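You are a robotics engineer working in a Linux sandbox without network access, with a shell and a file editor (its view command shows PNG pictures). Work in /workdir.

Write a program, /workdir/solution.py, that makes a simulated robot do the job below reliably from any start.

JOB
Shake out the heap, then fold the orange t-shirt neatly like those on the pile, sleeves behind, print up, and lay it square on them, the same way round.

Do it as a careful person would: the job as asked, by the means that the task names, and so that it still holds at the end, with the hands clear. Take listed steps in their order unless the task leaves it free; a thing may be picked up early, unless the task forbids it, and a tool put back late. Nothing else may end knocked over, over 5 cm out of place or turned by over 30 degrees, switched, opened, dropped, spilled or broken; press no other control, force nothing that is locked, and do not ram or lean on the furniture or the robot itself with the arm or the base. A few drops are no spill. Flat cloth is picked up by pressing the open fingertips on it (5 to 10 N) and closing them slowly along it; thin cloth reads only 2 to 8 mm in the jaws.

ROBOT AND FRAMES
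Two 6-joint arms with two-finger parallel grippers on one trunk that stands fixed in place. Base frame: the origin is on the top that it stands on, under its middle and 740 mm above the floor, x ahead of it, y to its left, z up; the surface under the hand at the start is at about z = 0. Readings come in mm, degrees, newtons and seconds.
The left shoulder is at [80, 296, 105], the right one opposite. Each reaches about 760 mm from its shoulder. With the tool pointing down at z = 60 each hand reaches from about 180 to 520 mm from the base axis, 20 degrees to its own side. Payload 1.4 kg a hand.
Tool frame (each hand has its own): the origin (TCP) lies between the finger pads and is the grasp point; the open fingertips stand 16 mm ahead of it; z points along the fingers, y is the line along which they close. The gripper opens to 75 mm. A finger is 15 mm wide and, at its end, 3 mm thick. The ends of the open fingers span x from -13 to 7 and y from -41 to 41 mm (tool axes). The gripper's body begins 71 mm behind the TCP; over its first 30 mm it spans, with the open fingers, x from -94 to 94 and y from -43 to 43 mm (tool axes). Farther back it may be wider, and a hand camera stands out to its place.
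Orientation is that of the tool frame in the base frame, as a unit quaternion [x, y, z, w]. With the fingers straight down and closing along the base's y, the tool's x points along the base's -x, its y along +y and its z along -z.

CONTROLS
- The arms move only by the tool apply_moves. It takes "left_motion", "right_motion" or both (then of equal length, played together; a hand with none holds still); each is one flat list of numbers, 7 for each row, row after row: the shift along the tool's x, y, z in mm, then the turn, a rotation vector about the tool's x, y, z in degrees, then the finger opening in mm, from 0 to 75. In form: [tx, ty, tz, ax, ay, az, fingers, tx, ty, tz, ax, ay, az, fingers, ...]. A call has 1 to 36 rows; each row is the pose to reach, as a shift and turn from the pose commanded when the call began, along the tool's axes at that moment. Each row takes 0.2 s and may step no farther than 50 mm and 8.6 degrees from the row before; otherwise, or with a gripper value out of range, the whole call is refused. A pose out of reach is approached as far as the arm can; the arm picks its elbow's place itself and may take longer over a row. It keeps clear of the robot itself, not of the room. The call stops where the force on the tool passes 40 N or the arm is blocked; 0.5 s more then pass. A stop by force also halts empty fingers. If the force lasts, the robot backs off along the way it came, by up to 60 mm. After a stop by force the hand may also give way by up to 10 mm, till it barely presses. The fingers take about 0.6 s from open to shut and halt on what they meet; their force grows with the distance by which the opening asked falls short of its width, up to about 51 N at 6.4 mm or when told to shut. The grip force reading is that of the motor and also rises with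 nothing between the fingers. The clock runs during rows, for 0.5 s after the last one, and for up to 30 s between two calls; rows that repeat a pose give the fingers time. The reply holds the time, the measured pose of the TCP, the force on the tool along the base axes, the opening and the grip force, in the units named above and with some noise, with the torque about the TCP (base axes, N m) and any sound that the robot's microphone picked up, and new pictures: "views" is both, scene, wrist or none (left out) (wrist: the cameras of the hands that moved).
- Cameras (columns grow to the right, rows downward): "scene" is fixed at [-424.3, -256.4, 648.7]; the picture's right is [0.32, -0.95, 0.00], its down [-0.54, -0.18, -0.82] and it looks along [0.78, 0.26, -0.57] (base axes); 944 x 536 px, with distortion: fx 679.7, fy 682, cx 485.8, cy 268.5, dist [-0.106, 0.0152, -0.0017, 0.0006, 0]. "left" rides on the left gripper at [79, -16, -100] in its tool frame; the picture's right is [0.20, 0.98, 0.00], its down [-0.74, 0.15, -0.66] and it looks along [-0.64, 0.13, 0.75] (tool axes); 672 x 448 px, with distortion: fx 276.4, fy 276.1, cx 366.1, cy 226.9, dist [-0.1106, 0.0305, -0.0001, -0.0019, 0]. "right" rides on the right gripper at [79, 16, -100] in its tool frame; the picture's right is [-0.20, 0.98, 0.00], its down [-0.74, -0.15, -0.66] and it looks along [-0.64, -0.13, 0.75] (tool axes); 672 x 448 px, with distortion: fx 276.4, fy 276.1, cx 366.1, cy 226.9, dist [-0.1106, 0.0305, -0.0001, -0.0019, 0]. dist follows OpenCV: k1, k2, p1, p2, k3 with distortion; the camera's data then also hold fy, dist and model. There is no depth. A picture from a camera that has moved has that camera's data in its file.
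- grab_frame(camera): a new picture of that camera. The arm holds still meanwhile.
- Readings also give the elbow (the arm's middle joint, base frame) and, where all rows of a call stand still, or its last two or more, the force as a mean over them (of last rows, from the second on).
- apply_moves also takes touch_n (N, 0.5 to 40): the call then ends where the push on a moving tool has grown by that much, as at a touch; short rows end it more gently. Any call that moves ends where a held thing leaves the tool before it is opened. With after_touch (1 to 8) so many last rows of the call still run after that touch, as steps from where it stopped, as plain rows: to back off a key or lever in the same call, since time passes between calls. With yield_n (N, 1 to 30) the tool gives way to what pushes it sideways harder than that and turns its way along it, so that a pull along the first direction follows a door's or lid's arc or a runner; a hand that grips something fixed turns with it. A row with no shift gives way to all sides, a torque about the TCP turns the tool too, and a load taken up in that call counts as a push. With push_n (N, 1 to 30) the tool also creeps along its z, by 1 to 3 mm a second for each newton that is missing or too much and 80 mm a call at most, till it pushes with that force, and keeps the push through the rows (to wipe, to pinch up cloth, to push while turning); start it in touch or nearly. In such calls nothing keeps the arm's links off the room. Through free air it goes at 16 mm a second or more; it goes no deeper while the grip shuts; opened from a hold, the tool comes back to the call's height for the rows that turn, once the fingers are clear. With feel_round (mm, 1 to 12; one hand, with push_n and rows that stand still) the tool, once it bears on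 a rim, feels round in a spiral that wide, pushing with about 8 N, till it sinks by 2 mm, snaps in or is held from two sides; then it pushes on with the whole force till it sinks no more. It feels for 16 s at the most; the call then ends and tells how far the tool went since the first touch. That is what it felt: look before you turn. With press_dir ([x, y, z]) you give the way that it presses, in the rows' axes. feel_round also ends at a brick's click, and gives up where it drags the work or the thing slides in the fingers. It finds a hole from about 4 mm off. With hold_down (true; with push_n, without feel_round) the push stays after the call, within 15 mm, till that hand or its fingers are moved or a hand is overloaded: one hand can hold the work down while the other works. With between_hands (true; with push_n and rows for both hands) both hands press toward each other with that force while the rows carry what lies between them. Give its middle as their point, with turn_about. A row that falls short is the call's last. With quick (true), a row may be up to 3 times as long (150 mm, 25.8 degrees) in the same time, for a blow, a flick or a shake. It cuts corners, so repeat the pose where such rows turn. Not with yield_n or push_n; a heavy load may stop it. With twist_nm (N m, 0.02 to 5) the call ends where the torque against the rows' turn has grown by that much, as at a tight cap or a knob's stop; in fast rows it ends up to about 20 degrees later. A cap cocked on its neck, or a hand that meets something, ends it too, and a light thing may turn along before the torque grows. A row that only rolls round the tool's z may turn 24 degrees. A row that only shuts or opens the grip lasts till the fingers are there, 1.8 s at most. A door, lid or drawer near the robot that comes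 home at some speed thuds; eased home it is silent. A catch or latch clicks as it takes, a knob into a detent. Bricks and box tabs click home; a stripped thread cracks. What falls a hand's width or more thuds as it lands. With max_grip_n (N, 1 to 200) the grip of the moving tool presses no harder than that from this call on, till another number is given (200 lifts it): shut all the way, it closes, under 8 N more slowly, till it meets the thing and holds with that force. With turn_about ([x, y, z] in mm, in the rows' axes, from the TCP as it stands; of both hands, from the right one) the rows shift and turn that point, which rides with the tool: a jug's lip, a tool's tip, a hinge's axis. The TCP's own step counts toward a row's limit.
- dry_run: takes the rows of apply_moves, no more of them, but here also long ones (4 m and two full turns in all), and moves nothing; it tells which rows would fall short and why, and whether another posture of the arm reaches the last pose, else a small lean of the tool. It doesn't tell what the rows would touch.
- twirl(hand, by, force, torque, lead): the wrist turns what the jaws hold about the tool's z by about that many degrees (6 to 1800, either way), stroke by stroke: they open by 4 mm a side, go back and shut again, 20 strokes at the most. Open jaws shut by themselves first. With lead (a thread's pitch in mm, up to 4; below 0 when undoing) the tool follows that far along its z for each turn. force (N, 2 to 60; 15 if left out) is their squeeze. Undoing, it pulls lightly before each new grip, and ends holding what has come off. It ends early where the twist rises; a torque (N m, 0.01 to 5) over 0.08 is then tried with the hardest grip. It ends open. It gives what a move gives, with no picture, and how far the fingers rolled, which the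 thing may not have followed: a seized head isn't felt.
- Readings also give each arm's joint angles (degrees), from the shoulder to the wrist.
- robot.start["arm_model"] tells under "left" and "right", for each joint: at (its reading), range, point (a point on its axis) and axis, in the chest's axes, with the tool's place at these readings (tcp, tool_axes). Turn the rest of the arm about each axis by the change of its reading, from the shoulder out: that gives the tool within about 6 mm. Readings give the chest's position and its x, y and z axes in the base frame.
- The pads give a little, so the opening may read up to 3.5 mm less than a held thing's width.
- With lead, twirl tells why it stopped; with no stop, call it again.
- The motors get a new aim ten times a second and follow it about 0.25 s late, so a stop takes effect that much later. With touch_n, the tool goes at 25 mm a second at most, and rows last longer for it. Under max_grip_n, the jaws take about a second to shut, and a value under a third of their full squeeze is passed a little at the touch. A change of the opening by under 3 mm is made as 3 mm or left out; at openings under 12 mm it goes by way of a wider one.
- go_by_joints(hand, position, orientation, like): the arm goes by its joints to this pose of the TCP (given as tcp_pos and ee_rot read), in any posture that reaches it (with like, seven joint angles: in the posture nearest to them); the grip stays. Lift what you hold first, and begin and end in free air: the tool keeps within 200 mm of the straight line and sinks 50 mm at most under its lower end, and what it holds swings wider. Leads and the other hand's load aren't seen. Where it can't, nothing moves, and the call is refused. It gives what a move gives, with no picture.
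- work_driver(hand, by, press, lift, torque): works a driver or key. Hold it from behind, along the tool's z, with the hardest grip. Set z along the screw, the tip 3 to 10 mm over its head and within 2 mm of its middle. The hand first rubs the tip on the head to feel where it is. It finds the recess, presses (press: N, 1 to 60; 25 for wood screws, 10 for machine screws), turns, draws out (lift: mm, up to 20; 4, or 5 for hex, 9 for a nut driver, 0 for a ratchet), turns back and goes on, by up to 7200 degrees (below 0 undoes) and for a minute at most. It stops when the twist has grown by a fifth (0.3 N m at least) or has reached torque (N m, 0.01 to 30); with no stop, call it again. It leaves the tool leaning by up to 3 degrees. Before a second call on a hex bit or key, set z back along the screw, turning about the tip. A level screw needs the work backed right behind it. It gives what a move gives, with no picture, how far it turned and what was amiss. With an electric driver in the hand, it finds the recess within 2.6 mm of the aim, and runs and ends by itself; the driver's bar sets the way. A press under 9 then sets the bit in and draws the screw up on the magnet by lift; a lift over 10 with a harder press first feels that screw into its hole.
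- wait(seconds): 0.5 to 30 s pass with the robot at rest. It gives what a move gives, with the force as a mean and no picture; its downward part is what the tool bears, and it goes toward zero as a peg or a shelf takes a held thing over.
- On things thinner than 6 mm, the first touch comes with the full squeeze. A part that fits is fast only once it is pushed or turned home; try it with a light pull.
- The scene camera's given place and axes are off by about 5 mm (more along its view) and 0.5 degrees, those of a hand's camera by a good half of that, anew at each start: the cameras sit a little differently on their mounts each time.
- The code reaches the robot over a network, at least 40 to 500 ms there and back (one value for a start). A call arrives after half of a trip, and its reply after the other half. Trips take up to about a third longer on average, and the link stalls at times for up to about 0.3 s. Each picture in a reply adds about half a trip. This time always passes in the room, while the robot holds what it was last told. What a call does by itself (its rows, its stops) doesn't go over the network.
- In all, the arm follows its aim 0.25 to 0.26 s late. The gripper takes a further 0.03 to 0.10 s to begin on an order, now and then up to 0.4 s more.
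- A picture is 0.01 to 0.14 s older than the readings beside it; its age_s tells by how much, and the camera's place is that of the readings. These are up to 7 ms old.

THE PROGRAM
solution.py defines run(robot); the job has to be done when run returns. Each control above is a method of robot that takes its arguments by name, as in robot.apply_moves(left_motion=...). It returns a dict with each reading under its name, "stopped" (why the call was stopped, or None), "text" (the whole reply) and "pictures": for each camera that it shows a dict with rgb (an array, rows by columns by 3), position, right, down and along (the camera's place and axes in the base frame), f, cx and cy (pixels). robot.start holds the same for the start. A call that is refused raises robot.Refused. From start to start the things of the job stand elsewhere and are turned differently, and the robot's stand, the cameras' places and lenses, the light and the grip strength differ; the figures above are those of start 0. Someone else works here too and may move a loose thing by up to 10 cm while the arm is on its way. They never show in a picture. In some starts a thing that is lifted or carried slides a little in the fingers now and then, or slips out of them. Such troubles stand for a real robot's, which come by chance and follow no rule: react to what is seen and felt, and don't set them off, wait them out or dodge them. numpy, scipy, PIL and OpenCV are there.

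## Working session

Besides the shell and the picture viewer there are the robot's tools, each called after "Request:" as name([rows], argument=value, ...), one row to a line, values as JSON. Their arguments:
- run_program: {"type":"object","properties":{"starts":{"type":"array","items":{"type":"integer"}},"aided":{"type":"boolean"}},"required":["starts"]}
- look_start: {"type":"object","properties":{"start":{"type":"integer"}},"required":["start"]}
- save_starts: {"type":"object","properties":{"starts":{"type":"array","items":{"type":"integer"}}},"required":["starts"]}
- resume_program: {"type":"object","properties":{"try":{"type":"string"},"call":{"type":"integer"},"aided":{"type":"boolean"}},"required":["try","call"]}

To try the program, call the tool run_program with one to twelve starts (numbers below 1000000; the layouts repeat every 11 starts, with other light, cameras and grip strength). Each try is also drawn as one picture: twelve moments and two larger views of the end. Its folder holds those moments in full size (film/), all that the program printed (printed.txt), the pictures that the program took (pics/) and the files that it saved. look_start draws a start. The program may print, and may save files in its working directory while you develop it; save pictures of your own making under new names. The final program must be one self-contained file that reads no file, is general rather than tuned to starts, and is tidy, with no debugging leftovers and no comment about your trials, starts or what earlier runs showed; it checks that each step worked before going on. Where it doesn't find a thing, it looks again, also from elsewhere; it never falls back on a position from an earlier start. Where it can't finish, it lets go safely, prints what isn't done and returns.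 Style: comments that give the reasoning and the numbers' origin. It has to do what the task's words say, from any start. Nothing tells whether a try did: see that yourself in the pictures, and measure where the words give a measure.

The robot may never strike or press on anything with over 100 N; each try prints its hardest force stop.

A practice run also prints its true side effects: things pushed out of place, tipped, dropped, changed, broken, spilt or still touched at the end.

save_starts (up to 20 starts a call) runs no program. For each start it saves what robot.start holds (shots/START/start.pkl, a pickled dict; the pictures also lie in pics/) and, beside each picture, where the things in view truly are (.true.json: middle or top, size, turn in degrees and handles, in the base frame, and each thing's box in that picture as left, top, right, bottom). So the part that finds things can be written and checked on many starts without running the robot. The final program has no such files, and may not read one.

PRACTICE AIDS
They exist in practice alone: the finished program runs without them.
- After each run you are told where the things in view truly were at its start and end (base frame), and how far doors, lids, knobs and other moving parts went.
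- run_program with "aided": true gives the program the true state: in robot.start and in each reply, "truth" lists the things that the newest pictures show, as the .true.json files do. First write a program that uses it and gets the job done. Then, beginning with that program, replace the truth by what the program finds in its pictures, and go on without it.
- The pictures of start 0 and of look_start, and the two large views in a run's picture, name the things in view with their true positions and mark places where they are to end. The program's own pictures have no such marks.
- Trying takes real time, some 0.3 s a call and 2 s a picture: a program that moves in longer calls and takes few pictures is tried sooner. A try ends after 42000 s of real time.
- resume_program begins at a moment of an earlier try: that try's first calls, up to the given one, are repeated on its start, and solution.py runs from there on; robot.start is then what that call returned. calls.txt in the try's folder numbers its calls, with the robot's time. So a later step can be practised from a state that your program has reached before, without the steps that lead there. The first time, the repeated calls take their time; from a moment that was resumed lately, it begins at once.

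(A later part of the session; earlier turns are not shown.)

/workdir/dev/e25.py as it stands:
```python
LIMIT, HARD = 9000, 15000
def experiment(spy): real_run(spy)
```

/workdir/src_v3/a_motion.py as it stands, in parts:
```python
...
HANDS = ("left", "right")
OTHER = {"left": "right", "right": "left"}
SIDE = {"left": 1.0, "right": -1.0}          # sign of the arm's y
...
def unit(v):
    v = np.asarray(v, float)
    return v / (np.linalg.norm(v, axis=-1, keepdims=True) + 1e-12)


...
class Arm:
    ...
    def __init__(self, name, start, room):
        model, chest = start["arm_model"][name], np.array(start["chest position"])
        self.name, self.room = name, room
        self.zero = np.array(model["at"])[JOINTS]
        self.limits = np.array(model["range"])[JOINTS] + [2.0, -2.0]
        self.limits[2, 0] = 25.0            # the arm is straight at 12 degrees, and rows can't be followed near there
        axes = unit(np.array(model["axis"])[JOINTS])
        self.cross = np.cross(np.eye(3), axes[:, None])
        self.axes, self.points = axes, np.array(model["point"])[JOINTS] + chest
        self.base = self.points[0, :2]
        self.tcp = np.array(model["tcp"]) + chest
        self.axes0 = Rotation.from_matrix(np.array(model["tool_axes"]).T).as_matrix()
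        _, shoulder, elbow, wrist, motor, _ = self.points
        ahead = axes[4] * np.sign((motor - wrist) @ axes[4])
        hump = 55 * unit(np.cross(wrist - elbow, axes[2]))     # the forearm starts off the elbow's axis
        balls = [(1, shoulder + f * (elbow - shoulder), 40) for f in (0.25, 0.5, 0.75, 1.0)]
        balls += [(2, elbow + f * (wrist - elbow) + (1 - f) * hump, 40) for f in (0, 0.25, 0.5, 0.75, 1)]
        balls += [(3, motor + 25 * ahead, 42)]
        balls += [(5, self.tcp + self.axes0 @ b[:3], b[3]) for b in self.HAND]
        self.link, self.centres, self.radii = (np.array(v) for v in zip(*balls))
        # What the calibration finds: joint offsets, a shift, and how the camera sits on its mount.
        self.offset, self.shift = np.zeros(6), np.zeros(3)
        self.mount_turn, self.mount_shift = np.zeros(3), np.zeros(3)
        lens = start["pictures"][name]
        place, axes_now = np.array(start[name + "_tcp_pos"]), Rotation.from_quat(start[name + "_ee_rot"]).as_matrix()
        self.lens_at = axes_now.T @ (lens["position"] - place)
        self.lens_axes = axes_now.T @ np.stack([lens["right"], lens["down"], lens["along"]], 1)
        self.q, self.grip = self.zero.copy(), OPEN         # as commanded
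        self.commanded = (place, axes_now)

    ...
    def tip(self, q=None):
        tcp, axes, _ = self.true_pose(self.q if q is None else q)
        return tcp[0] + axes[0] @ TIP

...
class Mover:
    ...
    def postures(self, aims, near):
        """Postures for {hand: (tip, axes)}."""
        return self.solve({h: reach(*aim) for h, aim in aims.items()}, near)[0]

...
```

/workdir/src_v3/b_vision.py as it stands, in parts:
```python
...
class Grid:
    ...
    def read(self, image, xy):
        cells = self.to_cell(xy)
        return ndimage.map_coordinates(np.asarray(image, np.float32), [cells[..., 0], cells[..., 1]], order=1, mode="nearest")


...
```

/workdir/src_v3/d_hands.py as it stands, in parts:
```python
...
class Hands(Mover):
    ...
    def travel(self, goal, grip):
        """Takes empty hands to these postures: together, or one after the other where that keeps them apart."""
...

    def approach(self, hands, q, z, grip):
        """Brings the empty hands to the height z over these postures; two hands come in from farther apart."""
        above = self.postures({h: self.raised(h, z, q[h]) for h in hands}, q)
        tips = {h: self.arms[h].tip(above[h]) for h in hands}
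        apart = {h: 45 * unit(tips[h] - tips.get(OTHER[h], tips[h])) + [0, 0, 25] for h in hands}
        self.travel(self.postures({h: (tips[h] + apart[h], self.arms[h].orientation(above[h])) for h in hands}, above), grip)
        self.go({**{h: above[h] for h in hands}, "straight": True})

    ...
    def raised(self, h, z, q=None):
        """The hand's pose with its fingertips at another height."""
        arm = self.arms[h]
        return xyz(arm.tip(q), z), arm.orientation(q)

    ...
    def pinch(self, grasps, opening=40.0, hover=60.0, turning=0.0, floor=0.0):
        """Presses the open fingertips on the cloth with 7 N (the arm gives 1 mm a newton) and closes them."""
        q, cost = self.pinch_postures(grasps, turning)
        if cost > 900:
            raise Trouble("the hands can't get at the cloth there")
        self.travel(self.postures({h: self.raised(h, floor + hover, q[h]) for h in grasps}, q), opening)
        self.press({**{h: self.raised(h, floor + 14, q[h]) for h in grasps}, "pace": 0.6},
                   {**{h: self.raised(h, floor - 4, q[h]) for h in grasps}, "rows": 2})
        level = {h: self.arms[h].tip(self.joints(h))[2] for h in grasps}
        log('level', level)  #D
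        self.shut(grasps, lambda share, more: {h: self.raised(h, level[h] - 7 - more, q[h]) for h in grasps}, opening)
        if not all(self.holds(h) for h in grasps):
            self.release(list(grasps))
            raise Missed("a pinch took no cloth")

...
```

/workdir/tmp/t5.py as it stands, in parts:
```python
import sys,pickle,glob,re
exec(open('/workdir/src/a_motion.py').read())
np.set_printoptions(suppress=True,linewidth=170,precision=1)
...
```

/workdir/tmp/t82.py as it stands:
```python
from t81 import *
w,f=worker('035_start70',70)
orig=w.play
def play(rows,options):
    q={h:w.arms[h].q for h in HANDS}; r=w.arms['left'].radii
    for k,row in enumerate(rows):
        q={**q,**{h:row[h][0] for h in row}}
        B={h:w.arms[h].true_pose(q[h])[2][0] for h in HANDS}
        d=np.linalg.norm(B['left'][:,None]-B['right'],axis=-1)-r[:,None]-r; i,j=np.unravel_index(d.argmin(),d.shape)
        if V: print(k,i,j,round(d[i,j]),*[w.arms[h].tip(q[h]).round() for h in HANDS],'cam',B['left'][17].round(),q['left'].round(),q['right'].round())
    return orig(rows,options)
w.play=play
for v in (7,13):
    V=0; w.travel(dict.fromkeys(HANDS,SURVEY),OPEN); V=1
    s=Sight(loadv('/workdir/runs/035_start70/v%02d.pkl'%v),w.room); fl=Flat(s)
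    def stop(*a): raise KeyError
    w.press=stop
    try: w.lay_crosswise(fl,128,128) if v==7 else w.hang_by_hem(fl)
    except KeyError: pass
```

View /workdir/tmp/m.jpg

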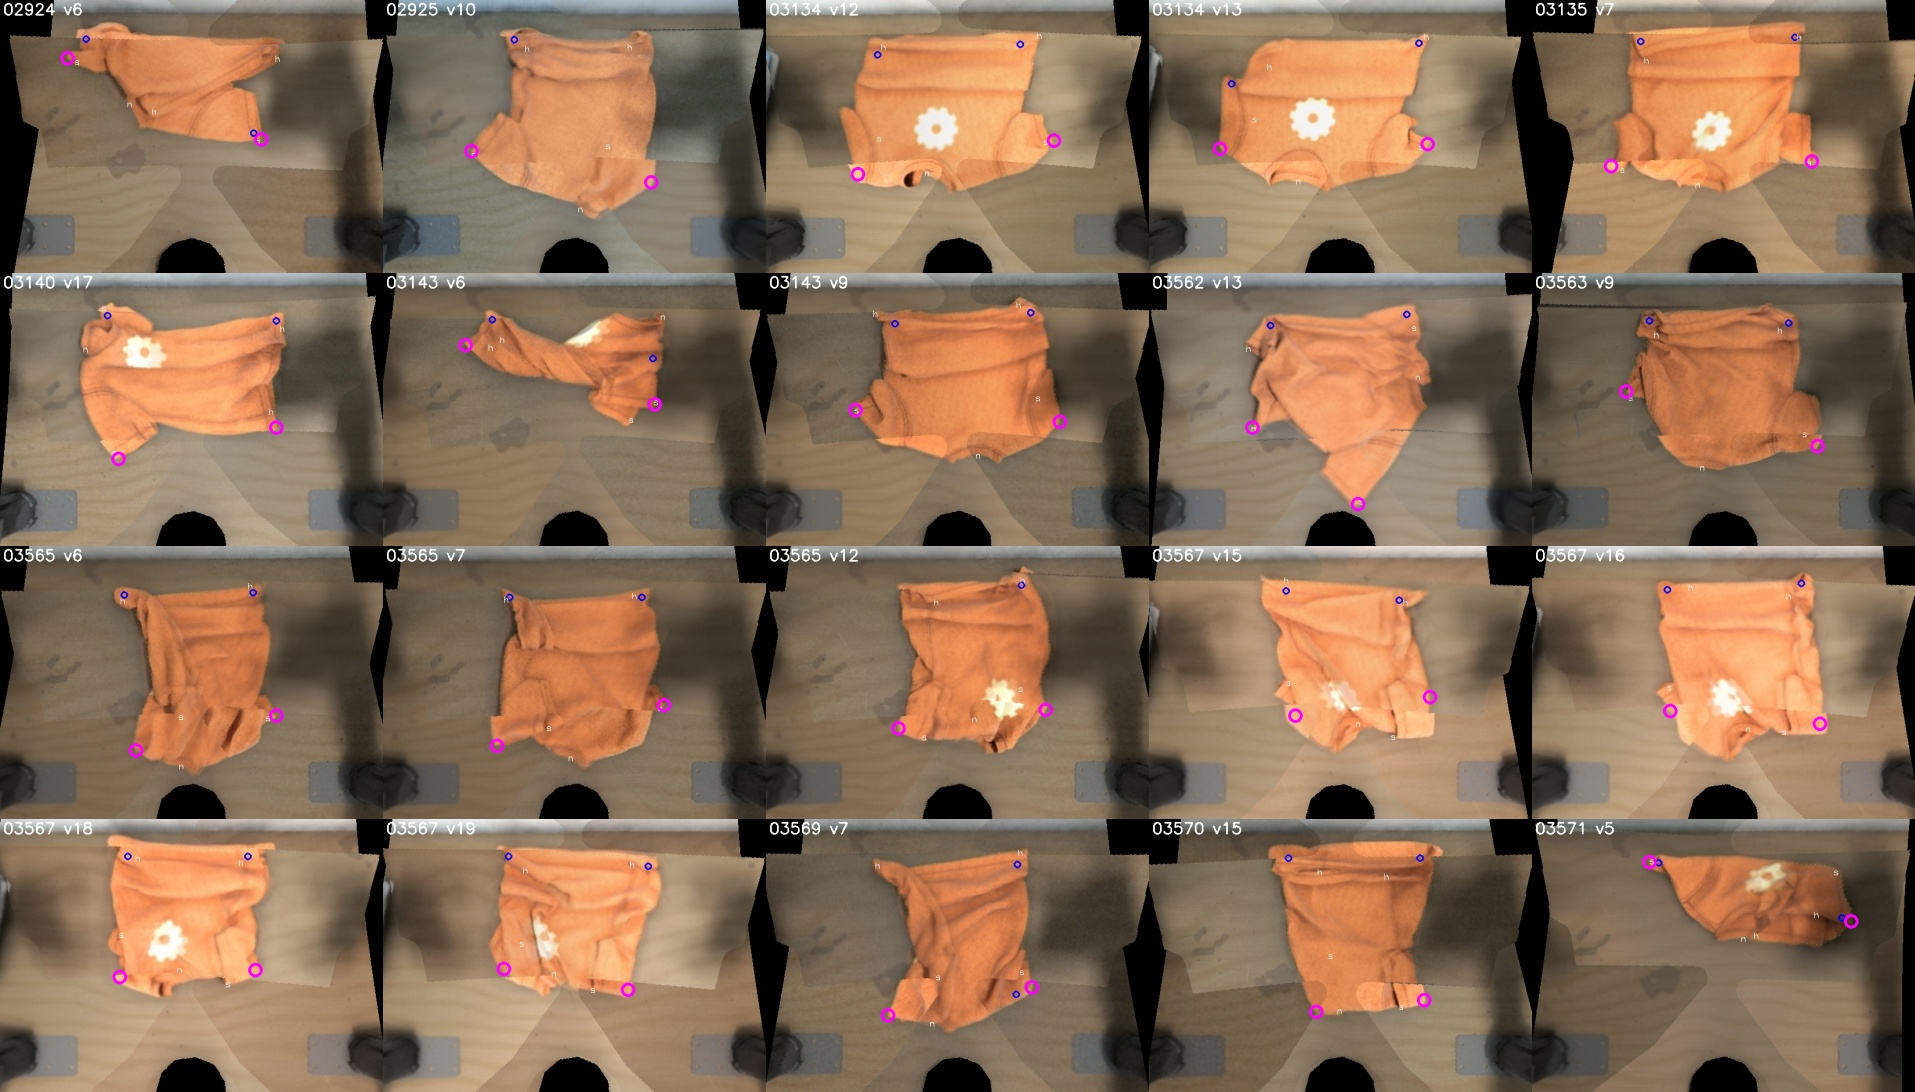

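```bash
cd /workdir/runs/035_start69; grep -n -A22 "view 35" log.txt | cut -c1-260; grep -n -B1 -A12 "view 18" log.txt | cut -c1-260 | head -40; cd ..; grep -h -A1 "^packet" 035_*/log.txt | grep -v "^--" | cut -c1-200 | head -70; head -c 1500 035_start60/calls.txt
```

```text
504:  view 35 packet call 344 area 30476 unseen 0
505-  print 3916.0 [-24.6   0.7] extent [-91.3 -88.8] [92.7 89.9] like [193.7 178.2]
506-  plan [59, 29, 1, 53, 182, 17, 60, 24, 0, 0, 7]
507-  plan [354, 244, 80, 15, 30, 0, 60, 24, 0, 0, 7]
508-#345 apply 14 rows t=901.0 wall=10227  | l [172. 226. 127.] F[ 2. -1.  1.] o63.5 g0 | r [307.   0. 121.] F[ 1. -1.  0.] o61.8 g0
509-#346 apply 2 rows t=902.4 wall=10231  | l [195. 189. 101.] F[-0. -1.  1.] o63.5 g0 | r [286.  38.  97.] F[-3. -1. -1.] o61.8 g0
510-#347 apply 4 rows t=904.0 wall=10236  | l [196. 189.  35.] F[-2.  4.  8.] o63.5 g0 | r [287.  38.  35.] F[ 0. -1.  4.] o61.8 g0
511-level {'left': np.float64(0.8329950455269426), 'right': np.float64(3.3102539337432155)}
512-#348 apply 4 rows t=905.8 wall=10250 stopped in row 4 (left hand): the force on the tool passed its limit at 44 N (the readings are from after the stop); the commanded pose is now the measured one | l [203. 180.  33.] F[-2.  1.  1.] o60.8 g0 | r [276.  56.
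513-#349 go_by 0 rows t=906.8 wall=10262 
514-#350 go_by 0 rows t=907.7 wall=10283 
515-#351 apply 4 rows t=909.5 wall=10334 stopped in row 4 (left hand): the force on the tool passed its limit at 40 N (the readings are from after the stop); the commanded pose is now the measured one | l [206. 175.  34.] F[-0. -0.  2.] o60.8 g0 | r [274.  58.
516-REDO <run_path>.Trouble: a move was cut short: stopped in row 4 (left hand): the force on the tool passed its limit at 40 N (the readings are from after the stop); the commanded pose is now the measured one
517-#352 go_by 0 rows t=910.5 wall=10344 
518-#353 go_by 0 rows t=911.4 wall=10362 
519-#354 apply 2 rows t=912.6 wall=10386  | l [205. 176.  94.] F[ 0. -0. -1.] o30.5 g0 | r [274.  58.  87.] F[ 0. -1. -1.] o29.8 g0
520-#355 apply 15 rows t=916.5 wall=10402  | l [261. 129. 315.] F[-0. -1. -1.] o75.0 g0 | r [ 261. -128.  316.] F[-1.  0. -1.] o74.8 g0
521-#356 wait 0 rows t=917.7 wall=10405 
522-#357   truth {'top_z': 39.0, 'own_corners': [[276.0, 179.0, 11.0], [297.0, 102.0, 4.0], [195.0, 154.0, 17.0], [189.0, 101.0, 8.0]], 'lies_open': 0.27, 'neck': [275.0, 163.0, 28.0]}
523-#358   truth {'top_z': 39.0, 'own_corners': [[276.0, 179.0, 11.0], [297.0, 102.0, 4.0], [195.0, 154.0, 17.0], [189.0, 101.0, 8.0]], 'lies_open': 0.27, 'neck': [275.0, 163.0, 28.0]}
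524-#359 apply 1 rows t=919.6 wall=10411  | l [260. 128. 315.] F[-0. -0. -1.] o75.0 g0 | r [ 261. -128.  316.] F[ 1.  1. -0.] o74.8 g0
525-#360 wait 0 rows t=920.9 wall=10413 
526-#361   truth {'top_z': 39.0, 'own_corners': [[276.0, 179.0, 11.0], [297.0, 102.0, 4.0], [195.0, 154.0, 17.0], [189.0, 101.0, 8.0]], 'lies_open': 0.27, 'neck': [275.0, 163.0, 28.0]}
278-packet [311.4 133.4] 82 [166.  193.1] 0.93 [('orange', [305.0, 128.0], 0)]
279:  view 18 packet call 189 area 29716 unseen 0
280-  print 2244.0 [ -7.7 -23.1] extent [ -83.2 -101. ] [89.7 99.2] like [194.3 179.4]
281-REDO <run_path>.Trouble: the folded shirt is not square, or not as large as those on the pile
282-#190 apply 1 rows t=500.1 wall=6493  | l [259. 128. 315.] F[-0.  0.  0.] o30.5 g0 | r [ 261. -129.  315.] F[ 0.  1. -0.] o30.8 g0
283-#191 apply 1 rows t=501.4 wall=6496  | l [259. 128. 316.] F[0. 0. 1.] o75.0 g0 | r [ 260. -129.  314.] F[-0.  0. -1.] o75.0 g0
284-#192 wait 0 rows t=502.7 wall=6499 
285-#193   truth {'top_z': 69.0, 'own_corners': [[252.0, 227.0, 9.0], [373.0, 168.0, 8.0], [309.0, 141.0, 22.0], [286.0, 96.0, 5.0]], 'lies_open': 0.27, 'neck': [336.0, 201.0, 31.0]}
286-#194   truth {'top_z': 69.0, 'own_corners': [[252.0, 227.0, 9.0], [373.0, 168.0, 8.0], [309.0, 141.0, 22.0], [286.0, 96.0, 5.0]], 'lies_open': 0.27, 'neck': [336.0, 201.0, 31.0]}
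287-  after None hem 3.7 area 31560 ends 248
288-  view 19 take call 194 area 31560 unseen 0
289-#195 apply 20 rows t=508.8 wall=6516  | l [380.  67. 100.] F[-1.  1. -0.] o40.0 g0 | r [ 232. -306.  241.] F[ 0. -1.  1.] o40.0 g0
290-#196 apply 5 rows t=510.6 wall=6549  | l [391.  58.  23.] F[-1.  2.  6.] o40.0 g0
291-level {'left': np.float64(15.567345002598966)}
packet [322.  133.2] 86 [182.2 177.5] 0.94 [('orange', [314.0, 128.0], 0)]
  view 12 packet call 123 area 30280 unseen 0
packet [230.8 100.8] 29 [181.2 177.2] 0.95 [('orange', [224.0, 103.0], 0)]
  view 13 packet call 134 area 30460 unseen 0
packet [230.4 101.1] 29 [182.  178.6] 0.95 [('orange', [224.0, 103.0], 0), ('blue', [277.0, -203.0], 5.0), ('grey', [280.0, -206.0], 4.0)]
  view 17 packet call 166 area 30756 unseen 0
packet [ 274.4 -213.1] 11 [182.7 184.6] 0.94 [('orange', [270.0, -206.0], 0), ('blue', [277.0, -203.0], 5.0), ('grey', [280.0, -206.0], 4.0)]
  view 18 packet call 182 area 31768 unseen 23
packet [ 209.7 -489. ] 2 [179.6 182.2] 0.95 [('orange', [208.0, -479.0], 0), ('blue', [216.0, -477.0], -4.0), ('grey', [217.0, -482.0], -5.0)]
  view 21 packet call 210 area 31144 unseen 3
packet [307.8 144.3] 73 [165.6 176.6] 0.94 [('orange', [291.0, 141.0], 0)]
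  view 13 packet call 136 area 27624 unseen 0
packet [315.6 162.4] 75 [188.6 172.8] 0.94 [('orange', [307.0, 159.0], 0)]
  view 18 packet call 206 area 30616 unseen 0
packet [230.2 107. ] 33 [187.3 175. ] 0.94 [('orange', [223.0, 107.0], 0)]
  view 19 packet call 217 area 30792 unseen 0
packet [305.9 144.9] 96 [177.  164.7] 0.93 [('orange', [305.0, 142.0], 0), ('blue', [219.0, -471.0], -5.0)]
  view 12 packet call 126 area 27072 unseen 0
packet [219.4 107.6] 42 [176.9 168.1] 0.95 [('orange', [215.0, 105.0], 0), ('blue', [219.0, -471.0], -5.0)]
  view 13 packet call 137 area 28132 unseen 0
packet [219.2 107.7] 42 [177.  168.4] 0.94 [('orange', [215.0, 105.0], 0), ('blue', [269.0, -202.0], 0.0), ('grey', [274.0, -207.0], -3.0)]
  view 17 packet call 169 area 28156 unseen 0
packet [ 278.7 -191. ] 5 [187.9 168.2] 0.92 [('orange', [271.0, -190.0], 0), ('blue', [269.0, -202.0], 0.0), ('grey', [274.0, -207.0], -3.0)]
  view 18 packet call 185 area 29080 unseen 0
packet [ 223.5 -456.9] -1 [186.9 167.8] 0.91 [('orange', [218.0, -457.0], 0), ('blue', [215.0, -469.0], -6.0), ('grey', [219.0, -474.0], -8.0)]
  view 21 packet call 213 area 28604 unseen 15
packet [300.2 156.2] 75 [193.5 188.8] 0.92 [('orange', [289.0, 150.0], 0)]
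  view 13 packet call 130 area 33636 unseen 0
packet [228.9 106.5] 36 [190.6 187.9] 0.94 [('orange', [219.0, 110.0], 0)]
  view 14 packet call 141 area 33796 unseen 0
packet [227.6 106.9] 36 [191.1 190.4] 0.94 [('orange', [219.0, 110.0], 0), ('blue', [279.0, -189.0], -7.0), ('grey', [282.0, -195.0], -9.0)]
  view 17 packet call 162 area 34196 unseen 0
packet [ 286.9 -196.6] -2 [184.5 191.4] 0.93 [('orange', [277.0, -187.0], 0), ('blue', [279.0, -189.0], -7.0), ('grey', [282.0, -195.0], -9.0)]
  view 18 packet call 178 area 32708 unseen 5
packet [ 165.8 -513.2] -26 [182.  190.8] 0.93 [('orange', [166.0, -499.0], 0), ('blue', [167.0, -501.0], -31.0), ('grey', [163.0, -506.0], -33.0)]
  view 20 packet call 201 area 32208 unseen 27
packet [305.8 156.9] 83 [192.6 169.1] 0.94 [('orange', [301.0, 146.0], 0)]
  view 11 packet call 104 area 30548 unseen 0
packet [224.5 106.3] 36 [188.7 170.9] 0.94 [('orange', [217.0, 102.0], 0)]
  view 12 packet call 115 area 30416 unseen 0
packet [222.5 107.1] 36 [188.7 173.1] 0.94 [('orange', [217.0, 102.0], 0), ('blue', [267.0, -211.0], 6.0), ('grey', [269.0, -212.0], 4.0)]
  view 16 packet call 147 area 30608 unseen 0
packet [ 269.1 -200.9] 13 [184. 172.] 0.94 [('orange', [265.0, -203.0], 0), ('blue', [267.0, -211.0], 6.0), ('grey', [269.0, -212.0], 4.0)]
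  view 17 packet call 163 area 29864 unseen 0
packet [ 132.1 -500.4] 18 [181.7 173.4] 0.94 [('orange', [127.0, -504.0], 0), ('blue', [130.0, -511.0], 12.0), ('grey', [131.0, -512.0], 11.0)]
  view 21 packet call 202 area 29672 unseen 0
packet [311.4 133.4] 82 [166.  193.1] 0.93 [('orange', [305.0, 128.0], 0)]
  view 18 packet call 189 area 29716 unseen 0
packet [303.6 137.2] 74 [173.  173.1] 0.93 [('orange', [296.0, 135.0], 0)]
  view 28 packet call 278 area 27960 unseen 0
packet [219.1 103.6] 33 [178.7 176.5] 0.95 [('orange', [210.0, 103.0], 0)]
  view 29 packet call 289 area 30076 unseen 0
packet [217.3 103.8] 33 [180.6 177.7] 0.95 [('orange', [210.0, 103.0], 0), ('blue', [266.0, -200.0], 7.0), ('grey', [264.0, -201.0], 6.0)]
  view 35 packet call 344 area 30476 unseen 0
packet [304.3 158.8] 79 [189.9 172.4] 0.92 [('orange', [298.0, 149.0], 0)]
  view 12 packet call 129 area 30124 unseen 0
packet [221.4 111. ] 38 [190.1 179.2] 0.94 [('orange', [215.0, 107.0], 0)]
  view 13 packet call 140 area 31952 unseen 0
packet [221.  111.2] 38 [190.  180.6] 0.94 [('orange', [215.0, 107.0], 0), ('blue', [272.0, -204.0], 7.0), ('grey', [275.0, -205.0], 5.0)]
  view 17 packet call 172 area 32136 unseen 0
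packet [ 278.3 -205.4] 14 [185.4 184.7] 0.93 [('orange', [270.0, -201.0], 0), ('blue', [272.0, -204.0], 7.0), ('grey', [275.0, -205.0], 5.0)]
  view 18 packet call 188 area 31920 unseen 6
packet [ 221.5 -480.3] 8 [183.8 183.8] 0.93 [('orange', [216.0, -473.0], 0), ('blue', [218.0, -475.0], 3.0), ('grey', [220.0, -480.0], 1.0)]
  view 24 packet call 256 area 31552 unseen 4
1 0.9 s go_by_joints
2 1.7 s go_by_joints
3 5.3 s apply_moves
4 5.4 s grab_frame
5 5.7 s grab_frame
6 10.5 s apply_moves
7 10.7 s grab_frame
8 11.0 s grab_frame
9 14.0 s apply_moves
10 14.1 s grab_frame
11 14.3 s grab_frame
12 14.6 s grab_frame
13 23.0 s apply_moves
14 24.1 s wait
15 24.3 s grab_frame
16 25.8 s apply_moves
17 26.9 s wait
18 27.0 s grab_frame
19 30.9 s apply_moves
20 32.0 s wait
21 32.2 s grab_frame
22 32.4 s grab_frame
23 40.2 s apply_moves
24 41.8 s apply_moves
25 44.1 s apply_moves
26 49.0 s apply_moves
27 52.2 s apply_moves
28 56.7 s apply_moves
29 58.4 s apply_moves
30 63.1 s apply_moves
31 64.3 s wait
32 64.4 s grab_frame
33 64.6 s grab_frame
34 70.3 s apply_moves
35 72.0 s apply_moves
36 74.3 s apply_moves
37 78.2 s apply_moves
38 80.8 s apply_moves
39 85.5 s apply_moves
40 87.2 s apply_moves
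41 91.8 s apply_moves
42 92.9 s wait
43 93.0 s grab_frame
44 93.3 s grab_frame
45 99.6 s apply_moves
46 101.1 s apply_moves
47 103.4 s apply_moves
48 106.1 s apply_moves
49 108.8 s apply_moves
50 109.7 s apply_moves
51 114.8 s apply_moves
52 116.7 s apply_moves
53 122.1 s apply_moves
54 123.2 s wait
55 123.4 s grab_frame
56 123.6 s grab_frame
57 124.7 s go_by_joints
58 125.5 s go_by_joints
59 132.7 s apply_moves
60 134.8 s apply_moves
61 137.1 s apply_moves
62 140.1 s apply_moves
63 143.3 s apply_moves
64 144.1 s apply_moves
65 149.4 s apply_moves
66 151.1 s apply_moves
67 158.0 s apply_moves
68 159.1 s wait
69 159.2 s grab_frame
70 159.5 s grab_frame
71 160.5 s go
```

```bash
cd /workdir; python3 - <<'EOF'
import re
def sub(f,a,b):
    s=open('src/'+f).read(); assert s.count(a)==1,(f,a,s.count(a)); open('src/'+f,'w').write(s.replace(a,b))
# 1 wrist
sub('a_motion.py','''        self.limits[2, 0] = 25.0            # the arm is straight at 12 degrees, and rows can't be followed near there
''','''        # Rows can't be followed where the arm is straight (elbow at 12 degrees) or the wrist's axes line up (0 and 180).
        self.limits[2, 0], self.limits[4] = 25.0, (22.0, 158.0)
''')
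# 2 tandem approach
sub('d_hands.py','''    def approach(self, hands, q, z, grip):
        """Brings the empty hands to the height z over these postures; two hands come in from farther apart."""
        above = self.postures({h: self.raised(h, z, q[h]) for h in hands}, q)
        tips = {h: self.arms[h].tip(above[h]) for h in hands}
        apart = {h: 45 * unit(tips[h] - tips.get(OTHER[h], tips[h])) + [0, 0, 25] for h in hands}
''','''    def approach(self, hands, q, z, grip, aside=0.0):
        """Brings the empty hands to the height z over these postures.

        Two hands come in from farther apart, and if need be from so far `aside`, each on its own side."""
        above = self.postures({h: self.raised(h, z, q[h]) for h in hands}, q)
        tips = {h: self.arms[h].tip(above[h]) for h in hands}
        apart = {h: [0, SIDE[h] * aside, 25] + (0 if aside else 45) * unit(tips[h] - tips.get(OTHER[h], tips[h])) for h in hands}
''')
sub('d_hands.py','''        self.travel(self.postures({h: self.raised(h, floor + hover, q[h]) for h in grasps}, q), opening)
''','''        if len(grasps) == 2 and grasps["left"][0][1] - grasps["right"][0][1] < 150:
            self.approach(HANDS, q, floor + hover, opening, 70.0)          # one behind the other, a hand may catch on a camera
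        else:
            self.travel(self.postures({h: self.raised(h, floor + hover, q[h]) for h in grasps}, q), opening)
''')
EOF
dev/mk.sh dev/e25.py; cd tmp; python3 t82.py 2>&1 | cut -c1-200
```

```text
1915 solution.py
  crowd left row 0 of 15 11 idx 9 [299. 236. 109.]
  crowd right row 0 of 15 9 idx 9 [ 298. -237.  113.]
      flat: yoke -2.6 print 0 up False length 315
    cost 58.82718208023411
0 19 18 228 [273. 122. 286.] [ 263. -107.  287.] cam [232. 138. 429.] [  8. -19.  98.  80.  49.  96.] [ 12. -17.  96.  82.  50. 101.]
1 17 17 206 [282. 124. 269.] [264. -95. 272.] cam [230. 133. 409.] [  9. -18.  99.  77.  53.  90.] [ 16. -15.  95.  81.  54.  99.]
2 17 17 183 [291. 126. 253.] [264. -82. 258.] cam [228. 129. 389.] [ 10. -16. 101.  74.  56.  84.] [ 21. -12.  95.  80.  58.  98.]
3 17 17 162 [300. 129. 236.] [263. -70. 243.] cam [226. 126. 367.] [ 10. -15. 102.  71.  60.  78.] [25. -9. 94. 79. 62. 97.]
4 17 17 143 [309. 133. 220.] [261. -56. 228.] cam [225. 126. 344.] [ 11. -14. 103.  68.  63.  72.] [30. -7. 93. 77. 65. 95.]
5 17 17 127 [317. 137. 203.] [257. -43. 212.] cam [225. 127. 320.] [ 12. -13. 104.  65.  66.  67.] [34. -4. 92. 76. 69. 94.]
6 17 17 116 [326. 141. 187.] [253. -29. 198.] cam [225. 129. 297.] [ 13. -11. 105.  62.  70.  61.] [39. -1. 91. 75. 73. 93.]
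7 17 17 109 [335. 146. 172.] [247. -15. 183.] cam [227. 134. 274.] [ 14. -10. 107.  59.  73.  55.] [43.  2. 91. 74. 77. 91.]
8 17 18 107 [344. 152. 157.] [240.  -1. 168.] cam [229. 140. 251.] [ 15.  -9. 108.  55.  76.  49.] [48.  4. 90. 73. 81. 90.]
9 17 18 94 [353. 158. 143.] [231.  13. 153.] cam [232. 147. 229.] [ 15.  -8. 109.  52.  80.  43.] [52.  7. 89. 72. 85. 89.]
10 17 18 85 [362. 164. 129.] [222.  27. 139.] cam [236. 156. 209.] [ 16.  -6. 110.  49.  83.  37.] [57. 10. 88. 71. 89. 87.]
11 17 14 79 [371. 171. 117.] [211.  40. 125.] cam [241. 166. 190.] [ 17.  -5. 111.  46.  87.  31.] [61. 12. 87. 70. 93. 86.]
12 17 14 78 [380. 178. 105.] [198.  54. 111.] cam [246. 176. 172.] [ 18.  -4. 113.  43.  90.  25.] [66. 15. 87. 68. 97. 85.]
13 7 9 72 [388. 185.  94.] [185.  66.  98.] cam [252. 187. 157.] [ 19.  -3. 114.  40.  93.  19.] [ 71.  18.  86.  67. 101.  84.]
14 7 9 66 [396. 193.  85.] [170.  79.  85.] cam [258. 199. 143.] [ 20.  -1. 115.  37.  97.  13.] [ 75.  20.  85.  66. 104.  82.]
0 17 12 33 [396. 158.  73.] [170. 114.  72.] cam [258. 164. 130.] [ 26.   2. 114.  35. 100.  19.] [ 76.  29.  76.  67. 105.  83.]
1 6 8 28 [396. 123.  60.] [170. 149.  60.] cam [258. 129. 118.] [ 31.   7. 112.  34. 102.  24.] [ 77.  38.  65.  70. 105.  85.]
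  crowd left row 5 of 19 13 idx 104 [375. 123. 101.]
  crowd right row 5 of 19 13 idx 105 [203.  82. 132.]
0 19 18 230 [273. 123. 285.] [ 265. -108.  284.] cam [232. 139. 428.] [  8. -19.  99.  80.  50.  96.] [ 12. -17.  96.  81.  51. 100.]
1 17 17 206 [283. 126. 268.] [268. -98. 267.] cam [229. 134. 407.] [  8. -18. 100.  76.  53.  90.] [ 16. -14.  96.  80.  56.  97.]
2 17 17 184 [293. 130. 250.] [271. -87. 250.] cam [227. 131. 385.] [  9. -17. 102.  73.  57.  84.] [ 21. -12.  95.  78.  61.  95.]
3 17 17 164 [303. 134. 233.] [272. -76. 233.] cam [226. 129. 361.] [ 10. -16. 103.  69.  60.  78.] [25. -9. 94. 77. 66. 92.]
4 17 17 148 [312. 139. 216.] [273. -64. 216.] cam [225. 130. 337.] [ 10. -15. 105.  66.  64.  72.] [30. -6. 94. 75. 71. 90.]
5 17 17 135 [322. 145. 199.] [273. -52. 200.] cam [225. 132. 313.] [ 11. -14. 106.  62.  67.  65.] [34. -3. 93. 73. 76. 87.]
6 17 17 126 [332. 152. 183.] [273. -39. 184.] cam [226. 136. 288.] [ 11. -13. 108.  59.  71.  59.] [39. -1. 92. 72. 81. 85.]
7 17 17 121 [342. 159. 167.] [271. -25. 169.] cam [228. 142. 264.] [ 12. -12. 109.  55.  74.  53.] [44.  2. 91. 70. 86. 82.]
8 17 17 122 [351. 166. 153.] [268. -11. 154.] cam [231. 150. 240.] [ 13. -11. 111.  52.  78.  47.] [48.  5. 91. 69. 91. 80.]
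9 17 14 112 [361. 175. 139.] [264.   3. 141.] cam [235. 159. 218.] [ 13. -10. 112.  49.  81.  41.] [53.  8. 90. 67. 96. 78.]
10 17 14 100 [370. 183. 126.] [258.  18. 128.] cam [239. 169. 197.] [ 14.  -9. 114.  45.  85.  35.] [ 57.  10.  89.  65. 100.  75.]
11 17 14 92 [379. 192. 114.] [252.  33. 116.] cam [244. 181. 177.] [ 15.  -8. 116.  42.  88.  29.] [ 62.  13.  89.  64. 105.  73.]
12 8 9 81 [387. 202. 103.] [243.  48. 105.] cam [249. 193. 160.] [ 15.  -7. 117.  38.  92.  23.] [ 66.  16.  88.  62. 110.  70.]
13 8 9 72 [395. 211.  93.] [233.  63.  94.] cam [255. 206. 145.] [ 16.  -6. 119.  35.  96.  17.] [ 71.  19.  87.  61. 115.  68.]
14 7 9 65 [403. 221.  85.] [221.  78.  85.] cam [261. 220. 132.] [ 17.  -5. 120.  31.  99.  11.] [ 76.  21.  87.  59. 120.  65.]
0 7 9 32 [403. 186.  73.] [221. 113.  72.] cam [261. 185. 120.] [ 23.  -1. 119.  30. 103.  16.] [ 77.  30.  77.  61. 121.  67.]
1 7 9 26 [403. 151.  60.] [221. 148.  60.] cam [261. 150. 107.] [ 29.   3. 118.  28. 106.  21.] [ 78.  39.  66.  64. 121.  68.]
```

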